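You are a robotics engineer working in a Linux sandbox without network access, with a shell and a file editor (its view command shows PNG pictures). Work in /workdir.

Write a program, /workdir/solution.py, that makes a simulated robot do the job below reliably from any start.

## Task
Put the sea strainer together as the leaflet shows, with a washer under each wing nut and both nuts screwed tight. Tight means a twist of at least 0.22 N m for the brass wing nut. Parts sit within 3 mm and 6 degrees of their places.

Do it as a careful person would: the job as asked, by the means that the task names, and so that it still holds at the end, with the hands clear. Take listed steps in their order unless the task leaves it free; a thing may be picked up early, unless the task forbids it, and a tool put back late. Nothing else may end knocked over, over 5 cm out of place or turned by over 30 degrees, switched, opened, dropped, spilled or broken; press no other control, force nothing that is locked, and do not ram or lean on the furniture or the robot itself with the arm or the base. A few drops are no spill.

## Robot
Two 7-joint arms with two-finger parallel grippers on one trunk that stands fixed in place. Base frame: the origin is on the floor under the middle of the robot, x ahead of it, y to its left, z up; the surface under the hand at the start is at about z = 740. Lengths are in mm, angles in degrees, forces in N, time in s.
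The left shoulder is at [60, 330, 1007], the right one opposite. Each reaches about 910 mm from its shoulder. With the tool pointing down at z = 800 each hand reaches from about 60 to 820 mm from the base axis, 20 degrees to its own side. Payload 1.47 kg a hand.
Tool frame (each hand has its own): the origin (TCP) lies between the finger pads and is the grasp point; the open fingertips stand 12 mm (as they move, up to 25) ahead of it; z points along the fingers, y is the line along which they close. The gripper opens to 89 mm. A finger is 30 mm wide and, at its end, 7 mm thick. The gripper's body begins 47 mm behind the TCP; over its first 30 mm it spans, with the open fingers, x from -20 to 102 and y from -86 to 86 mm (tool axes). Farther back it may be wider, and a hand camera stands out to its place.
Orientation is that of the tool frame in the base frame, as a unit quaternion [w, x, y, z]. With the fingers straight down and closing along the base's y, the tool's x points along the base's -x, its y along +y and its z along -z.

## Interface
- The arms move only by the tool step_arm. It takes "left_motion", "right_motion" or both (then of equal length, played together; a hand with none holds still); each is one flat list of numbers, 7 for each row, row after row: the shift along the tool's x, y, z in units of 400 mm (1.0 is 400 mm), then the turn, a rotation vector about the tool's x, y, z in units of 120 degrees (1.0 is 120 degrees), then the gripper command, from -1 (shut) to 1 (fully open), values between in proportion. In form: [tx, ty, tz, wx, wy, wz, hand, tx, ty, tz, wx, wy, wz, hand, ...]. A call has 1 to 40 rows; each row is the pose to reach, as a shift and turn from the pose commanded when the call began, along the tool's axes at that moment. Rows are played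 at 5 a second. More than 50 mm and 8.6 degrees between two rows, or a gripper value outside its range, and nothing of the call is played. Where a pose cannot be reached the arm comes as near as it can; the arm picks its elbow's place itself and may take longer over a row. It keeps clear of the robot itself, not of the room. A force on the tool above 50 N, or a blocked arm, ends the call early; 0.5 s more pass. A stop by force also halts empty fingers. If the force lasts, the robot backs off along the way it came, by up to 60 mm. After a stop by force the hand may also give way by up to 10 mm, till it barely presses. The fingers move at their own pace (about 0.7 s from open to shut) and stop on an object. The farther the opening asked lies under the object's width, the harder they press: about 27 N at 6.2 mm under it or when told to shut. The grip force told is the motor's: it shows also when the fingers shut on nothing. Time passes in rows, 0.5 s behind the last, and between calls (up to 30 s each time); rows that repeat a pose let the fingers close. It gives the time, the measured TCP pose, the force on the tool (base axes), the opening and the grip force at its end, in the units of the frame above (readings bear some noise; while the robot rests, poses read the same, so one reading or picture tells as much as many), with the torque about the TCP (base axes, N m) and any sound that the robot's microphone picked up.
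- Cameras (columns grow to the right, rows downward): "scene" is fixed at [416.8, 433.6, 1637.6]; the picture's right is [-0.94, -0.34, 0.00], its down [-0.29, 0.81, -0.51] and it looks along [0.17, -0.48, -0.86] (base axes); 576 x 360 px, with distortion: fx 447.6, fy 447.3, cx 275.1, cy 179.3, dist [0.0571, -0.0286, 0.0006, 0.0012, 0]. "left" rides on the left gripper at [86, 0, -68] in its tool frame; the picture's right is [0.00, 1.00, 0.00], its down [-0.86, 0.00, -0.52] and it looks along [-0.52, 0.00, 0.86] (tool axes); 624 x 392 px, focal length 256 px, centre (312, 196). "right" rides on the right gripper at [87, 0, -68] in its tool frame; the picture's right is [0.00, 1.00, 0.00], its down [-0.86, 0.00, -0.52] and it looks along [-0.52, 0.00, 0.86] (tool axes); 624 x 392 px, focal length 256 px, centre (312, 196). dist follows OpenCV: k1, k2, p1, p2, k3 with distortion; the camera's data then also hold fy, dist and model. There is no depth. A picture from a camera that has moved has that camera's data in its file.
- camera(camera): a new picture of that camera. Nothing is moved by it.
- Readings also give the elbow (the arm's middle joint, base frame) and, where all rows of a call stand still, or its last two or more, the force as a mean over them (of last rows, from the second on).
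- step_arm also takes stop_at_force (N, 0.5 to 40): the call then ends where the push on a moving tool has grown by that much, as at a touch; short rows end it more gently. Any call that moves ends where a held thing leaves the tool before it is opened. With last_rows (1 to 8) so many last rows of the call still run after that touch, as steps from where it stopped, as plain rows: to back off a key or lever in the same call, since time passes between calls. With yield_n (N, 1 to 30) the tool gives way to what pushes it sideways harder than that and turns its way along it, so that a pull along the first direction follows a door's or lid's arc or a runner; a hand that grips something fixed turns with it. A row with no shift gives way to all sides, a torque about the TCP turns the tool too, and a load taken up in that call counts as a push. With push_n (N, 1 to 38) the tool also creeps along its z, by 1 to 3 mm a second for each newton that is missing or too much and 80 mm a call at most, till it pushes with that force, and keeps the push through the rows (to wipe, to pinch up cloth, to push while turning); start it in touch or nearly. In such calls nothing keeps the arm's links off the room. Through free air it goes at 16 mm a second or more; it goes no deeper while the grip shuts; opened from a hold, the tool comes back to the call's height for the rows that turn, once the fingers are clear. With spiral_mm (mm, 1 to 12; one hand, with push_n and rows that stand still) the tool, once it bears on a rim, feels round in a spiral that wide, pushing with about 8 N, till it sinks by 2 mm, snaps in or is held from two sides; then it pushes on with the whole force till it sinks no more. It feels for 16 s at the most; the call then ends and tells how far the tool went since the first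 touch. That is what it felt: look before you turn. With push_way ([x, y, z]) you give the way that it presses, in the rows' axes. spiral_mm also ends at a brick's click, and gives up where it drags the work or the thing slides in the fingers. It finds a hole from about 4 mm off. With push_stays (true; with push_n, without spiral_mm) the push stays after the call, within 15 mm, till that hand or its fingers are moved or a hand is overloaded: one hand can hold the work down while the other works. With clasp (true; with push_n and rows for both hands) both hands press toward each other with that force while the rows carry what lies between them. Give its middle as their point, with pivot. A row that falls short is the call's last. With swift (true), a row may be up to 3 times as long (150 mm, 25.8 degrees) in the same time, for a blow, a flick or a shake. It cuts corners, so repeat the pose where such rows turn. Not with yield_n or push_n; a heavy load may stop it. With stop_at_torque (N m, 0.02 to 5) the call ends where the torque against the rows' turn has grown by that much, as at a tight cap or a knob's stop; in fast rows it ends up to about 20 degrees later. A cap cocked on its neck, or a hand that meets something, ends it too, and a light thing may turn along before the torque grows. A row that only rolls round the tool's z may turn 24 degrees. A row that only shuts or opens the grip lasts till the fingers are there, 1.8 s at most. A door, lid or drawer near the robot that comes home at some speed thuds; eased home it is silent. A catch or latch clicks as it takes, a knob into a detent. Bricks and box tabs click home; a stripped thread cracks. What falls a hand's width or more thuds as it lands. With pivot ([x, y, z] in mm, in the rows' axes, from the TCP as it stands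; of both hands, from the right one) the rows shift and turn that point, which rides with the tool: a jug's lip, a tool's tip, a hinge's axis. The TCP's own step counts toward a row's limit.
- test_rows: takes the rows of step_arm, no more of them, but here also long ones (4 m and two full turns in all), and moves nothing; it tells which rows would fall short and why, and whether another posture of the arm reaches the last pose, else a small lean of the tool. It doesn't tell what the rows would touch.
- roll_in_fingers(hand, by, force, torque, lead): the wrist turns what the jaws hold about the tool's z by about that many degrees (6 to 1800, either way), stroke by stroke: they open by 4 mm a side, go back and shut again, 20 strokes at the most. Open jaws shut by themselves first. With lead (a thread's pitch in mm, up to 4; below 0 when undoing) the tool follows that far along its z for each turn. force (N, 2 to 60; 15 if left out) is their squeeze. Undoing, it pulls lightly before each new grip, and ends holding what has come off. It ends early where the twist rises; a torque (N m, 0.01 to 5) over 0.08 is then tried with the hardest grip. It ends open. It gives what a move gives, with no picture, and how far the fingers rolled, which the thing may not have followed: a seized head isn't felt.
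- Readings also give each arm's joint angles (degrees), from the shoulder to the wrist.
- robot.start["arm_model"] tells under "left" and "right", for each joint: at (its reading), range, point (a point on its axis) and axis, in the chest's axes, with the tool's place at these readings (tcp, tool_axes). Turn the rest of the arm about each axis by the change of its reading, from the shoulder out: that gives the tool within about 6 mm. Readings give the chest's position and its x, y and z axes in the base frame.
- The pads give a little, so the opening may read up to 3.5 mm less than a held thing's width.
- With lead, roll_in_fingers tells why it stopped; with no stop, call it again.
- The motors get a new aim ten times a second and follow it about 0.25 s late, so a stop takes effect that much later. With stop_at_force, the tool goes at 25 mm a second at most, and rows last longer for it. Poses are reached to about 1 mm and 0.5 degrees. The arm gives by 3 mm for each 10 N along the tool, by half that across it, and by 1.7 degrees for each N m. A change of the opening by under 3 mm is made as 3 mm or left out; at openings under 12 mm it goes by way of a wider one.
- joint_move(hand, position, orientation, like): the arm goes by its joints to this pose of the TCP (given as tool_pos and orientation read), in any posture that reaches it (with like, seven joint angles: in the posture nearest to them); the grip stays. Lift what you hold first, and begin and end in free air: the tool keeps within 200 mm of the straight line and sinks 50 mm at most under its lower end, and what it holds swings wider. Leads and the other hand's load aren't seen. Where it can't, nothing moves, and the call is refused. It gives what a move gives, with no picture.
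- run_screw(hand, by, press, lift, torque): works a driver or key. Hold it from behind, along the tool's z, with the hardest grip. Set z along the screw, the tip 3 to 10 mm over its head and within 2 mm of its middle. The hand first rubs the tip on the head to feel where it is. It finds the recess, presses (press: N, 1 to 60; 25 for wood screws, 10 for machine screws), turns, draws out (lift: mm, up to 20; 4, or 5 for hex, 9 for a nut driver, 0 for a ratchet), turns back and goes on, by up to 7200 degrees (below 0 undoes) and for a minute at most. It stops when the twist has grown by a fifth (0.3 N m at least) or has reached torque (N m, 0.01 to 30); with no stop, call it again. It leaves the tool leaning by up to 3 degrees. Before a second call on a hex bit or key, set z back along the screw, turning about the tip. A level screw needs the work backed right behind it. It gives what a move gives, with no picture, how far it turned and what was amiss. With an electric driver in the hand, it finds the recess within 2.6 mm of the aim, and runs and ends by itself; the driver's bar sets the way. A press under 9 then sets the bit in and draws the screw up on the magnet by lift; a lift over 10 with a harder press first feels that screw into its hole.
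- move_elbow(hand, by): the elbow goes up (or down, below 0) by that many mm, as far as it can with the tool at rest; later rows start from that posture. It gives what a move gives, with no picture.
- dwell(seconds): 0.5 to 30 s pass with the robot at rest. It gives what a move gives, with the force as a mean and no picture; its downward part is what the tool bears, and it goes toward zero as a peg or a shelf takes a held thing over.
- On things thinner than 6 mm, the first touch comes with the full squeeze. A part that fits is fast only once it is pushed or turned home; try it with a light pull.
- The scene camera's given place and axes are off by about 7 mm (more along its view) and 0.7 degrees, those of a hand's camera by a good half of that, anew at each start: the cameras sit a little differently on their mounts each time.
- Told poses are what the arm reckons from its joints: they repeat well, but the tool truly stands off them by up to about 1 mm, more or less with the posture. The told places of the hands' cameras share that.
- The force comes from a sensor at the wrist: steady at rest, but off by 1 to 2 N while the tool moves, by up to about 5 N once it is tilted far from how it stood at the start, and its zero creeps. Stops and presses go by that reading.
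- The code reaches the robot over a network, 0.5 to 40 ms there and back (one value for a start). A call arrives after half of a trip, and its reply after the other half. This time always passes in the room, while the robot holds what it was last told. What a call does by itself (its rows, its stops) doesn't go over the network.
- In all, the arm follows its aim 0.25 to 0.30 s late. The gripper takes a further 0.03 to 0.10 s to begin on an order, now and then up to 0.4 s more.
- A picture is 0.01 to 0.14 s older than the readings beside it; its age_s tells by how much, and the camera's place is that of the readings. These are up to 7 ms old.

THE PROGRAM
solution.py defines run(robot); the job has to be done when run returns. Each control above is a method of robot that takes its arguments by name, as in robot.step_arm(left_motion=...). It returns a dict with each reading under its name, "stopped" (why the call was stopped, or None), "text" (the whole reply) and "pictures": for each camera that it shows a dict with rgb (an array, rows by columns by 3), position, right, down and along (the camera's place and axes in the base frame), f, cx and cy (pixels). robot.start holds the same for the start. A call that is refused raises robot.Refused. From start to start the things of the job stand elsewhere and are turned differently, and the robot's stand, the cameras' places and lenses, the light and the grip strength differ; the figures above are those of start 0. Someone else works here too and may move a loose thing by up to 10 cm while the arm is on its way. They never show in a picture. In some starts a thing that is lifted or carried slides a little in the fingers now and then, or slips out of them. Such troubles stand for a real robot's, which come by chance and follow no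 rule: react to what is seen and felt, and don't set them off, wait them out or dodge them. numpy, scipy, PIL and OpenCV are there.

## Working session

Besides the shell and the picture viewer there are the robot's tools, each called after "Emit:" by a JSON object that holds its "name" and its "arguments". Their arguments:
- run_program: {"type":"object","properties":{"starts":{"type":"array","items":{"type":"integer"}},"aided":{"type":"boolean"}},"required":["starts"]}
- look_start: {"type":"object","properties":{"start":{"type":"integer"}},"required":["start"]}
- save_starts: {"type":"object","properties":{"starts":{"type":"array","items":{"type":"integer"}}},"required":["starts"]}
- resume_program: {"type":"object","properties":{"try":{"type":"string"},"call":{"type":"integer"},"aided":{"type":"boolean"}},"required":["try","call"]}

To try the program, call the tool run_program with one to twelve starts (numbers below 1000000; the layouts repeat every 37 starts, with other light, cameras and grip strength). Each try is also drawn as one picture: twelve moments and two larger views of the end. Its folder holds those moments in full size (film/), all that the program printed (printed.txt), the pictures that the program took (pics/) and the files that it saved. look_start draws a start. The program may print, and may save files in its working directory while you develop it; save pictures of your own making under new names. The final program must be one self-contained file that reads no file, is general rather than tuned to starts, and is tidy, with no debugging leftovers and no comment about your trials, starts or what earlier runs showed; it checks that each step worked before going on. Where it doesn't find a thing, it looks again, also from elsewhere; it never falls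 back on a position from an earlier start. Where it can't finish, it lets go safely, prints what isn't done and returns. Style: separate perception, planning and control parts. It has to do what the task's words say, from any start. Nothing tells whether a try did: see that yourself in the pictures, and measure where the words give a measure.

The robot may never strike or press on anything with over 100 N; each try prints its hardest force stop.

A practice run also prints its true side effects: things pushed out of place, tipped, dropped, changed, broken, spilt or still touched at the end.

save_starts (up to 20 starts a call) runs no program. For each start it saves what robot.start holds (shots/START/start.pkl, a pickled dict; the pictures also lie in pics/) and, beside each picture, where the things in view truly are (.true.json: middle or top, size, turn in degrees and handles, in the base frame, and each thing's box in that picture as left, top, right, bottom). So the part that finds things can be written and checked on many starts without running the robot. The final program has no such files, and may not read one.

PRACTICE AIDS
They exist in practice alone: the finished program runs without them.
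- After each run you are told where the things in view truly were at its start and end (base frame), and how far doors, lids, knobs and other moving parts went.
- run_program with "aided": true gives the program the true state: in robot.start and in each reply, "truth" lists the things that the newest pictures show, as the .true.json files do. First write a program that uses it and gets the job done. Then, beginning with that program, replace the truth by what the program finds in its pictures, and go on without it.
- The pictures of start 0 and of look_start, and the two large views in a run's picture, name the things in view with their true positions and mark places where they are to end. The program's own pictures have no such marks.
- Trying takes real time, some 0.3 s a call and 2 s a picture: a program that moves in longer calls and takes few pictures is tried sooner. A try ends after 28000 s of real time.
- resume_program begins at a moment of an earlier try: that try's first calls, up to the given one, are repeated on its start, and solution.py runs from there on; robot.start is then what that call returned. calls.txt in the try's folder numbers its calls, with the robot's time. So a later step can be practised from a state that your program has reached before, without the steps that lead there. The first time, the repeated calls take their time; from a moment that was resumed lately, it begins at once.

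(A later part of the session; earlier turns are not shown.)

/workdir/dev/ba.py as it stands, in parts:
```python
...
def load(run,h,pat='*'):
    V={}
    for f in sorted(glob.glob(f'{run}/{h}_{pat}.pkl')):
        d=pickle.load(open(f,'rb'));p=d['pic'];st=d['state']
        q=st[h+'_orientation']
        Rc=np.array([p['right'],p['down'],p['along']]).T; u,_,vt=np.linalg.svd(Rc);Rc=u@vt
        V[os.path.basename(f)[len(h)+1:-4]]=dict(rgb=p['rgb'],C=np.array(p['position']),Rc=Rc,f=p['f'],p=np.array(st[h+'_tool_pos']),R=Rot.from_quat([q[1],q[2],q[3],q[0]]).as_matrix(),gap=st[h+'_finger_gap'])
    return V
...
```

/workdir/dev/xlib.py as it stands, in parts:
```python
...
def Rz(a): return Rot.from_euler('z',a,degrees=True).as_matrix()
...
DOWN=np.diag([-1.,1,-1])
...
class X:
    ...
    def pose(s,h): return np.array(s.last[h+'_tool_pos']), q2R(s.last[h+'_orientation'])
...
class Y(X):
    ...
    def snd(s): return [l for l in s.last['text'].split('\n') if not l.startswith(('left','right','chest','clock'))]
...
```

View /workdir/v/m.png

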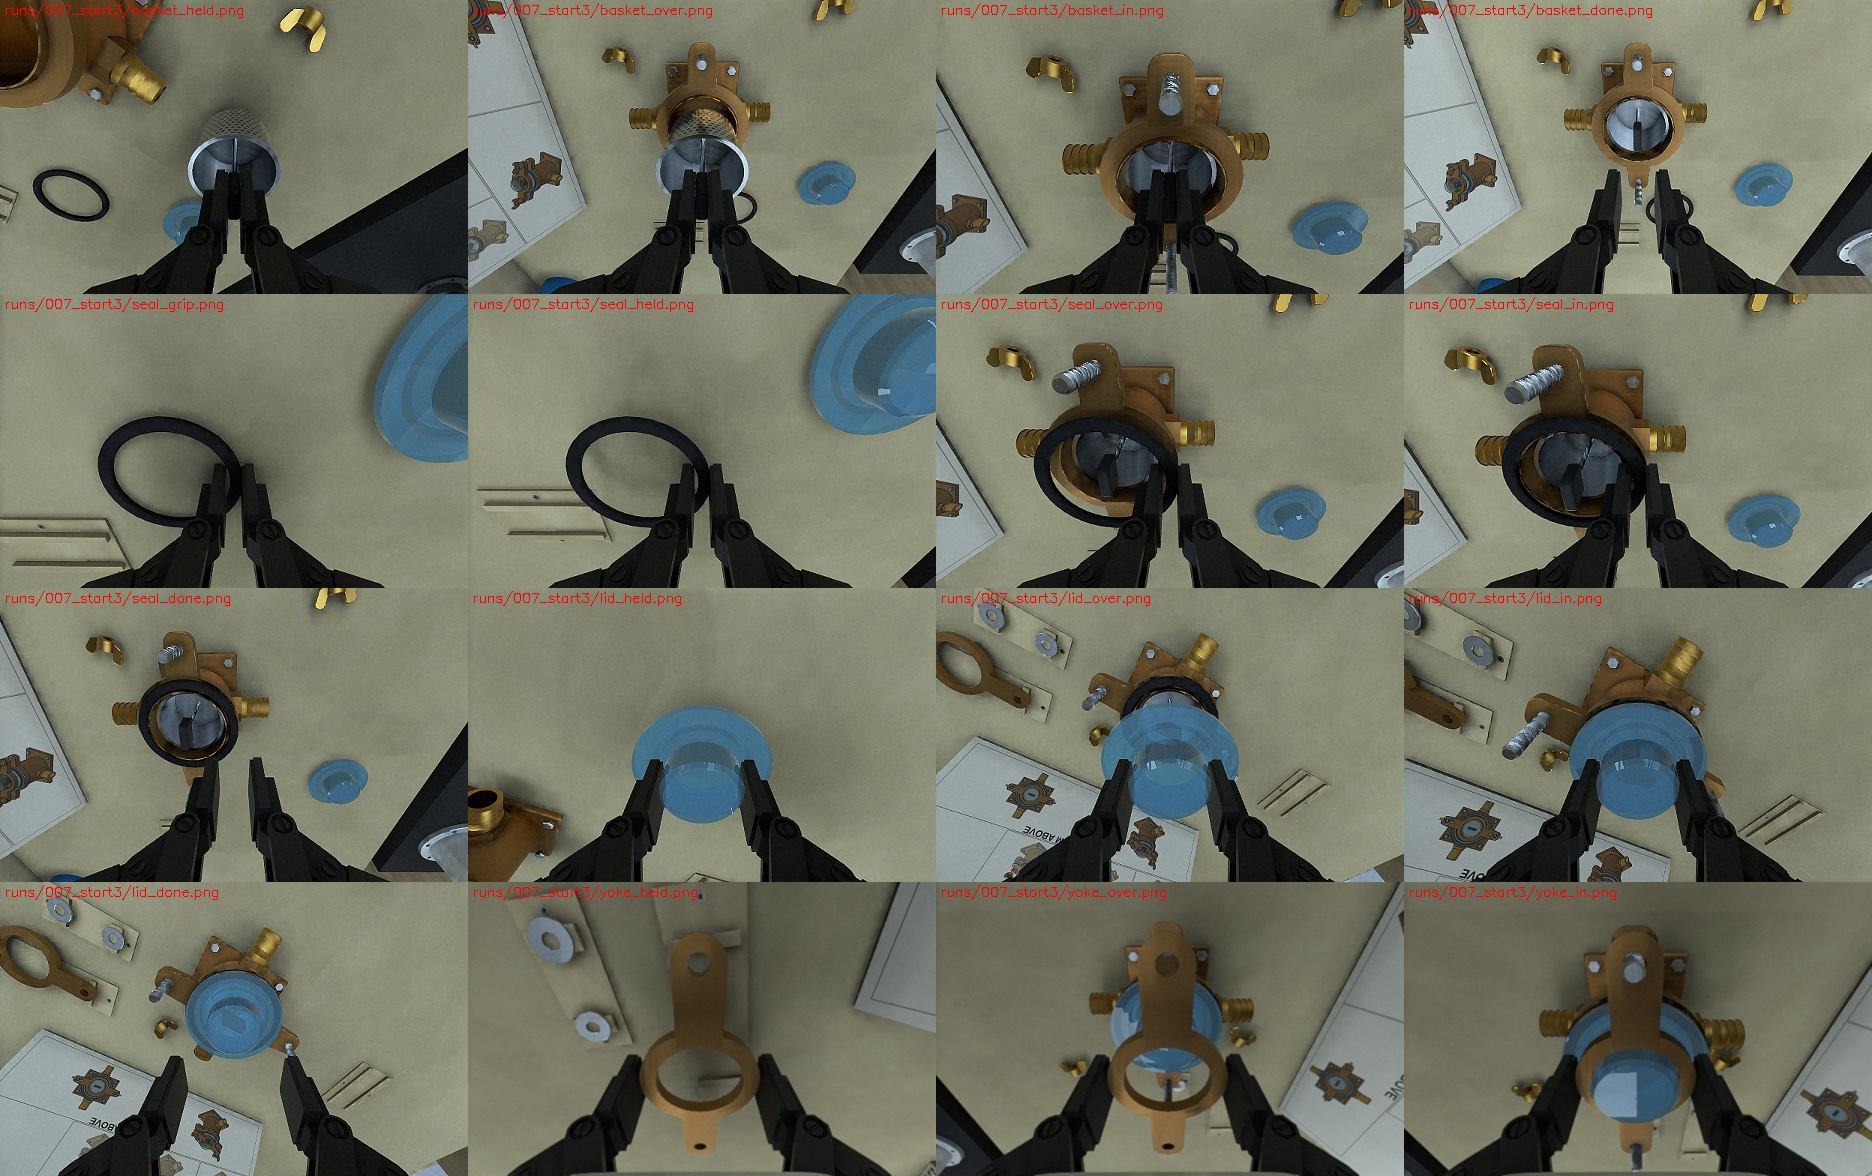

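```bash
cd /workdir; ls; cat dev/xlib.py; cat dev/e3.py
```

```text
crop.py
dev
mont.py
pics
runs
shots
solution.py
start0
v
import numpy as np, pickle, time, cv2
from scipy.spatial.transform import Rotation as Rot
def q2R(q): return Rot.from_quat([q[1],q[2],q[3],q[0]]).as_matrix()
def R2q(R):
    x,y,z,w=Rot.from_matrix(R).as_quat(); return [float(w),float(x),float(y),float(z)]
def Rz(a): return Rot.from_euler('z',a,degrees=True).as_matrix()
def Ry(a): return Rot.from_euler('y',a,degrees=True).as_matrix()
def Rx(a): return Rot.from_euler('x',a,degrees=True).as_matrix()
DOWN=np.diag([-1.,1,-1])
CAMP=np.array([86.5,0,-68.]); CAMA=np.array([-0.5165,0,0.8563])
class X:
    def __init__(s,robot):
        s.r=robot; s.last=robot.start; s.g={'left':1.0,'right':1.0}; s.n=0; s.log=[]
    def pose(s,h): return np.array(s.last[h+'_tool_pos']), q2R(s.last[h+'_orientation'])
    def rows(s,h,p,R,g,step=45,astep=8):
        p0,R0=s.pose(h); d=R0.T@(np.array(p,float)-p0); w=Rot.from_matrix(R0.T@R).as_rotvec(degrees=True)
        n=max(1,int(np.ceil(max(np.linalg.norm(d)/step,np.linalg.norm(w)/astep))))
        return [float(v) for k in range(1,n+1) for v in [*(d*k/n/400),*(w*k/n/120),g]]
    def move(s,h,p=None,R=None,gap=None,step=45,astep=8,hold=0,**kw):
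        p0,R0=s.pose(h)
        if p is None:p=p0
        if R is None:R=R0
        if gap is not None: s.g[h]=max(-1,min(1,gap/44.5-1))
        rows=s.rows(h,p,R,s.g[h],step,astep); rows+=rows[-7:]*hold
        while len(rows)>280:
            s.last=s.r.step_arm(**{h+'_motion':rows[:280]},**kw)
            if s.last['stopped']: print('STOP',s.last['stopped']); return s.last
            rows=s.rows(h,p,R,s.g[h],step,astep)
        s.last=s.r.step_arm(**{h+'_motion':rows},**kw)
        p1,R1=s.pose(h)
        print(h,'->',np.round(p,1),'at',p1,'err %.1f %.2f'%(np.linalg.norm(p1-p),np.degrees(Rot.from_matrix(R1.T@R).magnitude())),'F',s.last[h+'_force'],'gap',s.last[h+'_finger_gap'],s.last[h+'_grip_force'],'J',s.last[h+'_joint angles'],'stop',s.last['stopped'],'t',s.last['clock'],list(s.last.get('pictures',{}).keys()))
        return s.last
    def shot(s,h,name):
        r=s.r.camera(camera=h); pic=r['pictures'][h]
        d={k:v for k,v in s.last.items() if k!='pictures'}
        pickle.dump({'pic':pic,'state':d,'truth':r.get('truth')},open(f'{name}.pkl','wb'))
        cv2.imwrite(f'{name}.png',pic['rgb'][...,::-1]); return pic
    def view(s,h,target,dist,yaw=0,pitch=0):
        R=Rz(yaw)@Ry(pitch)@DOWN
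        p=np.array(target,float)-R@(CAMP+CAMA*dist)
        return s.move(h,p,R)
def tr(robot,name):
    out=[]
    T=robot.start['truth']
    return [t for t in T if name in t['name']]
def tip(g): return -29.7+55*np.sqrt(1-((g/2-9)/55)**2)
class Y(X):
    def yaw(s,h):
        R=s.pose(h)[1]; a=np.degrees(np.arctan2(R[0,1]*-1,R[1,1])); lo=-35 if h=='left' else -325
        return (a-lo)%360+lo
    def go(s,h,p,yaw=None,gap=None,**kw):
        y0=s.yaw(h); yaw=y0 if yaw is None else yaw
        n=max(1,int(np.ceil(abs(yaw-y0)/120)));p0=s.pose(h)[0]
        for k in range(1,n+1): s.move(h,p0+(np.array(p)-p0)*k/n,Rz(y0+(yaw-y0)*k/n)@DOWN,gap=gap,**kw)
        return s.last
    def fine(s,h,p,R,n=3):
        for i in range(n):
            p0,R0=s.pose(h);e=np.linalg.norm(p-p0);a=np.degrees(Rot.from_matrix(R0.T@R).magnitude())
            if e<.3 and a<.15: break
            d=R0.T@(np.array(p)-p0);w=Rot.from_matrix(R0.T@R).as_rotvec(degrees=True)/120;u=R0.T@[0,0,2.5]
            s.last=s.r.step_arm(**{h+'_motion':[float(v) for v in [*(d+u)/400,*w,s.g[h],*d/400,*w,s.g[h],*d/400,*w,s.g[h]]]})
        p0,R0=s.pose(h);print('  fine',i,np.round(p0-p,2),round(np.degrees(Rot.from_matrix(R0.T@R).magnitude()),2))
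    def at(s,h,p,yaw,gap=None):
        s.go(h,p,yaw,gap);s.fine(h,np.array(p,float),Rz(yaw)@DOWN)
    def grip(s,h,gap):
        s.g[h]=max(-1,min(1,gap/44.5-1));s.last=s.r.step_arm(**{h+'_motion':[0,0,0,0,0,0,s.g[h]]*2})
        print('  grip',gap,s.last[h+'_finger_gap'],s.last[h+'_grip_force'],s.last[h+'_force'],s.last[h+'_torque'],s.last['stopped'],s.snd())
    def snd(s): return [l for l in s.last['text'].split('\n') if not l.startswith(('left','right','chest','clock'))]
    def rel(s,h,d,step=45,**kw):
        p0,R0=s.pose(h);rows=s.rows(h,p0+d,R0,s.g[h],step);s.last=s.r.step_arm(**{h+'_motion':rows},**kw)
        print('  rel',d,s.last[h+'_tool_pos'],s.last[h+'_force'],s.last[h+'_torque'],s.last[h+'_finger_gap'],s.snd())
    def truth(s,name,h=None):
        for c in ([h] if h else [])+['scene']:
            T=[t for t in s.r.camera(camera=c)['truth'] if name in t['name']]
            if T: print('  truth',[(t['name'],t['centre'],t['yaw'],t['tilt'],t['foot_top_z']) for t in T]);return T
        print('  truth none',name)
def pickyaw(h,a,per=180,pref=100):
    pref=pref if h=='left' else -pref
    return a+per*round((pref-a)/per)
def run(robot):
    x=Y(robot);B=np.array([570.2,10.1,0]);h='left'
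    x.move('right',[330,-420,1050],Rz(-60)@DOWN)
    for k in range(3):
        x.go(h,[410,8,900],90,gap=30)
        t=x.truth('basket',h)[0];c=np.array(t['centre']);yaw=pickyaw(h,t['yaw'])
        x.at(h,[c[0],c[1],870],yaw);t=x.truth('basket',h)[0];c=np.array(t['centre']);yaw=pickyaw(h,t['yaw'])
        x.at(h,[c[0],c[1],870],yaw);x.at(h,[c[0],c[1],833],yaw);x.grip(h,0);x.rel(h,[0,0,20]);x.shot(h,'basket_held');x.rel(h,[0,0,90],step=15);x.truth('basket',h)
        x.last=robot.dwell(seconds=1)
        if x.last[h+'_finger_gap']>7: break
    x.at(h,B+[0,0,930],90);x.shot(h,'basket_over');x.rel(h,[0,0,-100],step=4,stop_at_force=5);x.shot(h,'basket_in');x.grip(h,22);x.rel(h,[0,0,80]);x.shot(h,'basket_done');x.truth('basket',h)
    c=np.array([511,219,0.]);g=np.array([-42,0,0.])
    x.at(h,c+g+[0,0,800],90,gap=28);x.truth('seal',h);x.at(h,c+g+[0,0,740+25+1.0],90);x.grip(h,0);x.shot(h,'seal_grip');x.rel(h,[0,0,30]);x.shot(h,'seal_held');x.truth('seal',h)
    x.rel(h,[0,0,100]);x.at(h,B+g+[0,0,895],90);x.at(h,B+g+[0,0,860],90);x.shot(h,'seal_over');x.truth('seal',h);x.rel(h,[0,0,-20],step=1.5,stop_at_force=4);x.shot(h,'seal_in');x.truth('seal',h);x.grip(h,20);x.rel(h,[0,0,60]);x.shot(h,'seal_done');x.truth('seal',h)
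    c=np.array([359,149,0.]);x.at(h,c+[0,0,900],30,gap=75);x.at(h,c+[0,0,830],30);c=np.array(x.truth('clear lid',h)[0]['centre'])*[1,1,0]
    x.at(h,c+[0,0,740+16+23],30);x.grip(h,0);x.rel(h,[0,0,30]);x.shot(h,'lid_held');x.truth('clear lid',h);x.rel(h,[0,0,110]);x.at(h,B+[0,0,915],30);x.shot(h,'lid_over')
    x.rel(h,[0,0,-70],step=3,stop_at_force=5);x.shot(h,'lid_in');x.grip(h,62);x.rel(h,[0,0,60]);x.shot(h,'lid_done');x.truth('',h)
    x.go(h,[350,380,1000],60)
    h='right';c=np.array([657.7,-224.3,0]);x.at(h,c+[0,0,900],-97.4,gap=89);x.at(h,c+[0,0,810],-97.4);x.truth('yoke',h)
    x.at(h,c+[0,0,746+18.8],-97.4);x.grip(h,0);x.rel(h,[0,0,30]);x.shot(h,'yoke_held');x.truth('yoke',h);x.rel(h,[0,0,110]);x.at(h,B+[0,0,895],-90);x.shot(h,'yoke_over');x.truth('yoke',h)
    x.rel(h,[0,0,-50],step=1.5,stop_at_force=5);x.shot(h,'yoke_in');x.truth('yoke',h)
```

```bash
cd /workdir; cat dev/g0.py; cat dev/ba.py | head -80; cat mont.py crop.py
```

```text
# offline geometry measuring
import sys; sys.path.insert(0,'/workdir/dev')
from ba import *
def circle(r,c=(0,0),n=40,a0=0,a1=360,end=False):
    a=np.radians(np.linspace(a0,a1,n,endpoint=end)); return np.c_[c[0]+r*np.cos(a),c[1]+r*np.sin(a)]
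def rrect(w,h,r,c=(0,0),n=5):
    return np.vstack([circle(r,(c[0]+sx*(w/2-r),c[1]+sy*(h/2-r)),n,a,a+90,True) for sx,sy,a in [(1,1,0),(-1,1,90),(-1,-1,180),(1,-1,270)]])
def prism(loops,z0,z1,top=None,R=np.eye(3),t=(0,0,0)):
    top=top or loops
    f=lambda L,z:np.c_[L,np.full(len(L),z)]@R.T+t
    return [(f(a,z0),f(b,z1)) for a,b in zip(loops,top)],R[:,2]
class Shape:
    def __init__(s,solids):
        V=[];E=[];NA=[];NB=[];s.caps=[];Q=[];n=0;G=[]
        for gi,(walls,up) in enumerate(solids):
            lo_c=[];hi_c=[]
            for lo,hi in walls:
                k=len(lo);i=np.arange(k);j=(i+1)%k
                w=np.cross(lo[j]-lo+hi[j]-hi,hi-lo);U=np.tile(up,(k,1))
                V+=[lo,hi];E+=[np.c_[i,j]+n,np.c_[i,j]+n+k,np.c_[j,j+k]+n];NA+=[w,w,w];NB+=[-U,U,w[j]];G+=[gi]*(3*k)
                Q.append(np.c_[i,j,j+k,i+k]+n);lo_c.append(i+n);hi_c.append(i+n+k);n+=2*k
            s.caps+=[lo_c,hi_c]
        s.V=np.vstack(V);s.E=np.vstack(E);s.NA=np.vstack(NA);s.NB=np.vstack(NB);s.Q=np.vstack(Q);s.G=np.array(G)
    def mask(s,uv,shape,S=3):
        m=np.zeros((shape[0]*S,shape[1]*S),np.uint8);p=np.round(np.clip((uv+.5)*S-.5,-2e4,2e4)*16).astype(np.int32)
        for c in s.caps: cv2.fillPoly(m,[p[i] for i in c],1,shift=4)
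        for q in s.Q: cv2.fillConvexPoly(m,p[q],1,shift=4)
        return m
    def contour(s,uv,eye,shape,step=2,occl=None):
        d=eye-s.V[s.E[:,0]];sel=np.where(((d*s.NA).sum(1)>0)!=((d*s.NB).sum(1)>0))[0];e=s.E[sel]
        L=np.linalg.norm(uv[e[:,1]]-uv[e[:,0]],axis=1);L=np.minimum(L,600);cum=np.r_[0,np.cumsum(L)];a=np.arange(step/2,cum[-1],step);k=np.searchsorted(cum,a,side='right')-1
        fr=((a-cum[k])/L[k])[:,None];e=e[k];p=uv[e[:,0]]*(1-fr)+uv[e[:,1]]*fr;t=uv[e[:,1]]-uv[e[:,0]];t/=np.linalg.norm(t,axis=1)[:,None];n=np.c_[t[:,1],-t[:,0]]
        m=s.mask(uv,shape)
        def at(m,q):
            i=np.round((q+.5)*3-.5).astype(int);return m[np.clip(i[:,1],0,m.shape[0]-1),np.clip(i[:,0],0,m.shape[1]-1)]>0
        A,B=at(m,p+n*1.0),at(m,p-n*1.0);n[A]*=-1
        ok=(A!=B)&~at(m,p+n*2.5)&(p>4).all(1)&(p<np.array(shape[::-1])-5).all(1)
        if occl is not None: ok&=~occl[np.clip(p[:,1].astype(int),0,shape[0]-1),np.clip(p[:,0].astype(int),0,shape[1]-1)]
        return e[ok],fr[ok],p[ok],n[ok]
def sample(img,p):
    return cv2.remap(img,p[...,0].astype(np.float32),p[...,1].astype(np.float32),cv2.INTER_LINEAR,borderMode=cv2.BORDER_REPLICATE)
def edges(img,p,n,k):
    s=np.arange(-k-1.5,k+1.51,.5);t=np.c_[-n[:,1],n[:,0]]
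    pr=sum(sample(img,(p+t*o)[:,None]+n[:,None]*s[None,:,None]) for o in(-1,0,1))/3
    g=pr[:,4:]-pr[:,:-4];g=np.linalg.norm(g,axis=2) if g.ndim==3 else g; s=s[2:-2]
    i=np.argmax((g*np.exp(-.5*(s/k/1.2)**2))[:,1:-1],1)+1;r=np.arange(len(p));a,b,c=g[r,i-1],g[r,i],g[r,i+1]
    ok=(b>=a)&(b>=c)
    return s[i]+.5*np.clip(.5*(a-c)/(a-2*b+c-1e-9),-1,1),b*ok
def getviews(run,h,he=None):
    V=load(run,h);x=pickle.load(open(f'{run}/he_{h}.pk','rb')) if he is None else he
    for v in V.values():
        v['C']=v['C']+v['Rc']@x[:3];v['Rc']=v['Rc']@Rot.from_rotvec(np.radians(x[3:6])).as_matrix();v['img']=v['rgb'].astype(np.float32)
        v['occl']=cv2.dilate(((v['rgb'].max(2)<45)&(np.arange(392)[:,None]>215)).astype(np.uint8),np.ones((9,9)))>0
    return V
def pose(x): return Rot.from_euler('xyz',[x[4],x[5],x[3]],degrees=True).as_matrix(),x[:3]
def fit(build,par,free,x0,sx,views,ks=(6,4,3,2,2,1.5),perview=0.,out=None,occl=True,thr=12,zoom=3):
    par=dict(par);x=np.array(x0,float);sx=np.array(sx,float);nv=len(views)
    z=np.r_[x,[par[k] for k in free],np.zeros(3*nv)];z0=z.copy();sz=np.r_[sx,np.full(len(free),3.),np.full(3*nv,perview+1e-4)]
    def un(z): return build(**{**par,**dict(zip(free,z[6:]))})
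    for k in ks:
        sh=un(z);R,t=pose(z);O=[]
        for i,v in enumerate(views):
            ti=t+z[6+len(free)+3*i:][:3]
            uv=proj(v['C'],v['Rc'],v['f'],sh.V@R.T+ti);e,fr,p,n=sh.contour(uv,R.T@(v['C']-ti),(392,624),occl=v['occl'] if occl else None)
            d,w=edges(v['img'],p,n,k);ok=w>thr;O.append((e[ok],fr[ok],(p+n*d[:,None])[ok],n[ok],np.minimum(w[ok]/40,1)))
        def res(z):
            Vv=un(z).V;R,t=pose(z);r=[]
            for i,(v,(e,fr,q,n,w)) in enumerate(zip(views,O)):
                P=(Vv[e[:,0]]*(1-fr)+Vv[e[:,1]]*fr)@R.T+t+z[6+len(free)+3*i:][:3];r.append(((proj(v['C'],v['Rc'],v['f'],P)-q)*n).sum(1))
            return np.concatenate(r)
        W=np.concatenate([o[4] for o in O])
        r=res(z);J=np.array([(res(z+np.eye(len(z))[j]*.01)-r)/.01 for j in range(len(z))]).T;dz=np.zeros(len(z))
        for it in range(6):
            rr=r+J@dz;w=W/(1+(rr/(k/3))**2);H=J.T@(J*w[:,None])+np.diag(4/sz**2);dz-=np.linalg.solve(H,J.T@(w*rr)+4*(z+dz-z0)/sz**2)
        z=z+dz
    print('pose',z[:6],{k:round(v,2) for k,v in zip(free,z[6:].tolist())},'med',np.median(abs(rr)).round(2),len(rr))
    if perview: print('perview',z[6+len(free):].reshape(-1,3).T)
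    if out:
        T=[];sh=un(z);R,t=pose(z)
        for i,v in enumerate(views):
            ti=t+z[6+len(free)+3*i:][:3];uv=proj(v['C'],v['Rc'],v['f'],sh.V@R.T+ti);e,fr,p,n=sh.contour(uv,R.T@(v['C']-ti),(392,624),step=1.5)
            c=(uv.min(0)+uv.max(0))/2;hs=(uv.max(0)-uv.min(0)).max()/2+8;sc=zoom*50/hs
            im=cv2.warpAffine(v['rgb'][...,::-1],np.array([[sc,0,zoom*50-c[0]*sc],[0,sc,zoom*50-c[1]*sc]]),(zoom*100,zoom*100),flags=cv2.INTER_CUBIC);im=(255*(im/255.)**.75).astype(np.uint8)
            for q in (p-c)*sc+zoom*50: cv2.circle(im,tuple(np.round(q).astype(int)),1,(0,0,255),-1)
            T.append(im)
        cols=18//zoom
        while len(T)%cols and len(T)>cols:T.append(T[0]*0)
        cv2.imwrite(out,np.vstack([np.hstack(T[i:i+cols]) for i in range(0,len(T),cols)]))
    return z,{**par,**dict(zip(free,z[6:].tolist()))}
Ry90=Rot.from_euler('y',90,degrees=True).as_matrix()
import pickle,glob,numpy as np,cv2,sys,os
from scipy.spatial.transform import Rotation as Rot
from scipy.optimize import least_squares
from scipy.sparse import lil_matrix
np.set_printoptions(precision=2,suppress=True,linewidth=200)
def load(run,h,pat='*'):
    V={}
    for f in sorted(glob.glob(f'{run}/{h}_{pat}.pkl')):
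        d=pickle.load(open(f,'rb'));p=d['pic'];st=d['state']
        q=st[h+'_orientation']
        Rc=np.array([p['right'],p['down'],p['along']]).T; u,_,vt=np.linalg.svd(Rc);Rc=u@vt
        V[os.path.basename(f)[len(h)+1:-4]]=dict(rgb=p['rgb'],C=np.array(p['position']),Rc=Rc,f=p['f'],p=np.array(st[h+'_tool_pos']),R=Rot.from_quat([q[1],q[2],q[3],q[0]]).as_matrix(),gap=st[h+'_finger_gap'])
    return V
def proj(C,R,f,P,c=(311.5,195.5)):
    Q=(P-C)@R; return Q[...,:2]/Q[...,2:]*f+c
if __name__=='__main__':
  run=sys.argv[1]
  for h in ['left','right']:
    V=load(run,h); names=[n for n in V if not n.startswith('fing')]
    m=np.array([v['R'].T@(v['C']-v['p']) for v in V.values()]); print(h,'mount',m.mean(0),m.std(0))
    rr=np.array([Rot.from_matrix(v['R'].T@v['Rc']).as_rotvec(degrees=True) for v in V.values()]);print(rr.mean(0),rr.std(0))
    # features on the table plane, matched in rectified views
    res=1.0; gx,gy=np.meshgrid(np.arange(300,850,res),np.arange(-400,400,res),indexing='ij'); G=np.stack([gx,gy,np.full_like(gx,742)],-1)
    obs=[];pts=[]
    sift=cv2.SIFT_create(contrastThreshold=0.02)
    K={}
    for n in names:
        v=V[n]; g=cv2.cvtColor(v['rgb'],cv2.COLOR_RGB2GRAY); g2=cv2.resize(g,None,fx=2,fy=2,interpolation=cv2.INTER_CUBIC)
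        k,d=sift.detectAndCompute(g2,None); K[n]=((np.array([a.pt for a in k])-0.25+0.5)/2-0.5,d)
    bf=cv2.BFMatcher()
    def ray(v,uv): 
        d=np.c_[(uv-(311.5,195.5))/v['f'],np.ones(len(uv))]@v['Rc'].T; return d/np.linalg.norm(d,axis=1)[:,None]
    M=[]
    for i,a in enumerate(names):
        for b in names[i+1:]:
            ms=[m for m,n2 in bf.knnMatch(K[a][1],K[b][1],k=2) if m.distance<0.7*n2.distance]
            if not ms: continue
            ua=K[a][0][[m.queryIdx for m in ms]];ub=K[b][0][[m.trainIdx for m in ms]]
            da,db=ray(V[a],ua),ray(V[b],ub); w=V[b]['C']-V[a]['C']; c=(da*db).sum(1)
            s=((da@w)-c*(db@w))/(1-c*c+1e-9); t=(c*(da@w)-(db@w))/(1-c*c+1e-9)
            Pa=V[a]['C']+da*s[:,None];Pb=V[b]['C']+db*t[:,None]
            ok=(np.linalg.norm(Pa-Pb,axis=1)<12)&(s>80)&(t>80)&(s<600)&(t<600)&(c<0.99)&(Pa[:,2]>720)&(np.linalg.norm(ua-ub,axis=1)>5)
            for j in np.where(ok)[0]: M.append((names.index(a),names.index(b),*ua[j],*ub[j]))
    M=np.array(M);print(len(M))
    C=np.array([V[n]['C'] for n in names]);RC=np.array([V[n]['Rc'] for n in names]);ia=M[:,0].astype(int);ib=M[:,1].astype(int)
    def cams(x,full):
        C2=C+RC@x[:3]; R2=RC@Rot.from_rotvec(np.radians(x[3:6])).as_matrix()
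        if full: e=x[7:].reshape(-1,6); C2=C2+e[:,:3]; R2=R2@Rot.from_rotvec(np.radians(e[:,3:])).as_matrix()
        return C2,R2
    def resid(x,full,ret=False):
        C2,R2=cams(x,full); f=256.1+x[6]
        def rays(i,uv):
            d=np.einsum('nij,nj->ni',R2[i],np.c_[(uv-(311.5,195.5))/f,np.ones(len(uv))]);return d/np.linalg.norm(d,axis=1)[:,None]
        da,db=rays(ia,M[:,2:4]),rays(ib,M[:,4:6]);w=C2[ib]-C2[ia];n=np.cross(da,db);n/=np.linalg.norm(n,axis=1)[:,None];c=(da*db).sum(1)
        s=((da*w).sum(1)-c*(db*w).sum(1))/(1-c*c);t=(c*(da*w).sum(1)-(db*w).sum(1))/(1-c*c)
        r=(n*w).sum(1)/np.hypot(s,t)*f
        if ret: return r,C2[ia]+da*s[:,None]
        pr=[x[:3]/4*.3,x[3:6]/.4*.3,x[6:7]/2*.3]
        if full: pr.append((x[7:].reshape(-1,6)/[.4,.4,.4,.05,.05,.05]).ravel()*.3)
        return np.concatenate([r,*pr])
    s=least_squares(resid,np.zeros(7),args=(False,),loss='soft_l1',f_scale=1);s=least_squares(resid,s.x,args=(False,),loss='cauchy',f_scale=.4)
    r,P=resid(s.x,False,True);print('handeye',s.x,'med',np.median(abs(r)),'sd',np.sqrt(np.diag(np.linalg.inv(s.jac.T@s.jac)))*.3)
    z=P[(abs(r)<.5)&(P[:,2]<755),2]; print('z',np.percentile(z,[10,25,50,75,90]))
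    s2=least_squares(resid,np.r_[s.x,np.zeros(6*len(names))],args=(True,),loss='cauchy',f_scale=.4)
    r,P=resid(s2.x,True,True);print('full',s2.x[:7],np.median(abs(r)),s2.x[7:].reshape(-1,6).std(0))
    pickle.dump(s.x,open(f'{run}/he_{h}.pk','wb'))
import sys, cv2, numpy as np
def mont(files, out, cols=3, scale=1.0):
    ims=[cv2.imread(f) for f in files]
    ims=[cv2.resize(i,None,fx=scale,fy=scale,interpolation=cv2.INTER_CUBIC) for i in ims]
    h=max(i.shape[0] for i in ims); w=max(i.shape[1] for i in ims)
    rows=(len(ims)+cols-1)//cols
    M=np.zeros((rows*h,cols*w,3),np.uint8)
    for k,i in enumerate(ims):
        cv2.putText(i,'/'.join(files[k].split('/')[-3:]),(4,14),0,0.45,(0,0,255),1)
        M[k//cols*h:k//cols*h+i.shape[0],k%cols*w:k%cols*w+i.shape[1]]=i
    cv2.imwrite(out,M)
if __name__=='__main__':
    mont(sys.argv[4:],sys.argv[1],int(sys.argv[2]),float(sys.argv[3]))
import sys,cv2,numpy as np
# crop.py out scale file x0 y0 x1 y1 [file ...]
out=sys.argv[1]; sc=float(sys.argv[2]); a=sys.argv[3:]
ims=[]
for i in range(0,len(a),5):
    im=cv2.imread(a[i]); x0,y0,x1,y1=map(int,a[i+1:i+5])
    c=cv2.resize(im[y0:y1,x0:x1],None,fx=sc,fy=sc,interpolation=cv2.INTER_CUBIC)
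    for x in range((x0+19)//20*20,x1,20): cv2.putText(c,str(x),(int((x-x0+.5)*sc),12),0,0.4,(0,0,255)); cv2.line(c,(int((x-x0+.5)*sc),0),(int((x-x0+.5)*sc),8),(0,0,255))
    for y in range((y0+19)//20*20,y1,20): cv2.putText(c,str(y),(8,int((y-y0+.5)*sc)),0,0.4,(0,0,255)); cv2.line(c,(0,int((y-y0+.5)*sc)),(8,int((y-y0+.5)*sc)),(0,0,255))
    ims.append(c)
h=max(i.shape[0] for i in ims)
cv2.imwrite(out,np.hstack([np.pad(i,((0,h-i.shape[0]),(0,4),(0,0))) for i in ims]))
```

View /workdir/start0/pics/000_scene.png

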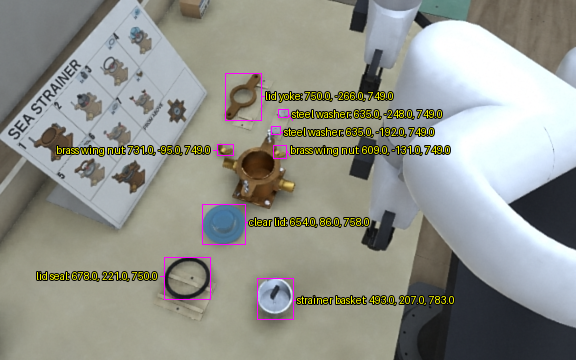

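```bash
cd /workdir; ls runs runs/007_start3; tail -20 runs/007_start3/printed.txt | cut -c1-400; python -c "
import json
for t in json.load(open('shots/3/pics/000_scene.true.json')): print(t)
" | cut -c1-400
```

```text
runs:
003_start3
004_start0
005_start3
006_start3
007_start3

runs/007_start3:
basket_done.pkl
basket_done.png
basket_held.pkl
basket_held.png
basket_in.pkl
basket_in.png
basket_over.pkl
basket_over.png
calls.txt
film
film.png
lid_done.pkl
lid_done.png
lid_held.pkl
lid_held.png
lid_in.pkl
lid_in.png
lid_over.pkl
lid_over.png
pics
printed.txt
seal_done.pkl
seal_done.png
seal_grip.pkl
seal_grip.png
seal_held.pkl
seal_held.png
seal_in.pkl
seal_in.png
seal_over.pkl
seal_over.png
solution.py
yoke_held.pkl
yoke_held.png
yoke_in.pkl
yoke_in.png
yoke_over.pkl
yoke_over.png
  grip 62 61.6 0.1 [-0.1, -0.4, -0.3] [0.05, -0.02, 0.0] None []
  rel [0, 0, 60] [570.3, 10.8, 918.3] [-0.6, -0.2, -0.1] [0.03, -0.08, 0.0] 61.6 []
  truth [('strainer basket', [571.0, 10.0, 797.0], 90.0, 0, [754.0, 840.0]), ('lid seal', [569.0, 10.0, 822.0], -52.0, 0, [820.0, 825.0]), ('clear lid', [569.0, 10.0, 835.0], 166.0, 0, [817.0, 853.0]), ('lid yoke', [657.0, -225.0, 752.0], -97.0, 0, [748.0, 756.0]), ('steel washer', [585.0, -142.0, 749.0], -90.0, 0, [748.0, 750.0]), ('steel washer', [585.0, -198.0, 749.0], -90.0, 0, [748.0, 750.0])
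left -> [ 350.  380. 1000.] at [ 350.2  379.4 1001.3] err 1.4 0.43 F [0.0, -0.6, -0.1] gap 61.6 0.1 J [12.0, -38.5, -16.9, 143.3, -11.3, 74.2, -118.1] stop None t 121.3 []
right -> [ 657.7 -224.3  900. ] at [ 658.2 -225.4  900.2] err 1.2 0.34 F [0.4, -0.1, 0.4] gap 88.9 0.1 J [46.0, 39.9, -49.3, 86.0, 31.1, 68.7, -90.9] stop None t 123.8 []
  fine 2 [-0.2  0.9  0.3] 0.41
right -> [ 657.7 -224.3  810. ] at [ 657.8 -225.3  810.3] err 1.0 0.40 F [0.1, -0.2, 0.5] gap 88.9 0.1 J [45.0, 46.9, -45.9, 90.6, 37.5, 59.0, -94.1] stop None t 128.4 []
  fine 2 [0.1 0.4 0.4] 0.34
  truth [('lid yoke', [657.0, -225.0, 752.0], -97.0, 0, [748.0, 756.0])]
right -> [ 657.7 -224.3  764.8] at [ 658.  -225.1  764.7] err 0.9 0.31 F [0.3, 0.1, 0.3] gap 88.9 0.1 J [42.7, 50.5, -42.1, 91.0, 39.3, 54.4, -95.5] stop None t 132.8 []
  fine 2 [-0.2  0.6 -0.1] 0.18
  grip 0 69.9 28.1 [-0.1, -0.1, -0.1] [0.02, -0.04, 0.0] None []
  rel [0, 0, 30] [657.7, -223.6, 794.8] [0.1, -0.2, -2.6] [0.03, 0.01, 0.0] 69.9 []
  truth [('lid yoke', [658.0, -225.0, 783.0], -98.0, 0, [778.0, 787.0])]
  rel [0, 0, 110] [657.8, -223.0, 905.1] [0.1, 0.0, -2.4] [0.0, 0.02, 0.0] 69.9 []
right -> [570.2  10.1 895. ] at [571.6  10.  894.4] err 1.5 0.67 F [0.2, -0.2, -3.3] gap 69.9 28.5 J [67.3, 40.9, -46.9, 84.1, 30.7, 68.6, -73.3] stop None t 142.0 []
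  fine 2 [-0.2 -0.5 -0.2] 0.44
  truth [('lid yoke', [570.0, 8.0, 882.0], -90.0, 0, [878.0, 886.0])]
  rel [0, 0, -50] [569.5, 9.8, 850.1] [0.0, -0.1, -1.7] [0.01, 0.04, 0.0] 69.9 ["stopped in row 34 (right hand): the force on the tool changed by as much as was asked; the commanded pose now lies on the row's line, as far along as the tool got"]
  truth [('lid yoke', [570.0, 9.0, 838.0], -90.0, 0, [833.0, 842.0])]
time_s
things
```

```bash
cd /workdir; cat > dev/e4.py <<'EOF'
class Z(Y):
    def __init__(s,robot):
        super().__init__(robot); s.cmd={h:s.pose(h) for h in('left','right')}
    def path(s,h,W,gap=None,step=45,astep=8,hold=0,quiet=False,**kw):
        if gap is not None: s.g[h]=max(-1,min(1,gap/44.5-1))
        P=[];p0,R0=s.cmd[h]
        for p,R in W:
            p=np.array(p,float);w=Rot.from_matrix(R0.T@R).as_rotvec();n=max(1,int(np.ceil(max(np.linalg.norm(p-p0)/step,np.degrees(np.linalg.norm(w))/astep))))
            P+=[(p0+(p-p0)*k/n,R0@Rot.from_rotvec(w*k/n).as_matrix()) for k in range(1,n+1)];p0,R0=p,R
        P+=P[-1:]*hold
        while P:
            Q=P[:40];P=P[40:];p0,R0=s.cmd[h];rows=[];wp=np.zeros(3)
            if np.degrees(max(Rot.from_matrix(R0.T@R).magnitude() for p,R in Q))>170: P=Q[18:]+P;Q=Q[:18]
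            for p,R in Q: rows+=[*(R0.T@(p-p0)/400),*(Rot.from_matrix(R0.T@R).as_rotvec(degrees=True)/120),s.g[h]]
            s.last=s.r.step_arm(**{h+'_motion':[float(v) for v in rows]},**kw);s.cmd[h]=Q[-1]
            if s.last['stopped']: s.cmd[h]=s.pose(h);break
        p1,R1=s.pose(h);p,R=W[-1]
        if not quiet: print(h,np.round(p,1),'e',np.round(p1-p,2),np.round(Rot.from_matrix(R1@R.T).as_rotvec(degrees=True),2),'F',s.last[h+'_force'],'T',s.last[h+'_torque'],'gap',s.last[h+'_finger_gap'],s.last[h+'_grip_force'],'t',s.last['clock'],s.snd())
def run(robot):
    x=Z(robot);h='right'
    rng=np.random.default_rng(0)
    for k in range(4):
        p=np.array([400+80*k,-200+30*k,950.]);R=Rz(-60-20*k)@DOWN
        print('--long');x.path(h,[(p+[0,0,30],R)])
        print('down 30');x.path(h,[(p,R)])
        print('hold');x.path(h,[(p,R)],hold=3)
        print('side .5');
        for i in range(6):
            p=p+[0,.3,0];x.path(h,[(p,R)])
        print('side via up 10')
        for i in range(3):
            p=p+[0.4,0,0];x.path(h,[(p+[0,0,10],R),(p,R)])
        print('slow down');x.path(h,[(p-[0,0,10],R)],step=1.5)
        print('slow down f');x.path(h,[(p-[0,0,20],R)],step=1.5,stop_at_force=5)
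        print(x.last[h+'_joint angles'])
EOF
cat dev/xlib.py dev/e4.py > solution.py
```

```text
(no output)
```

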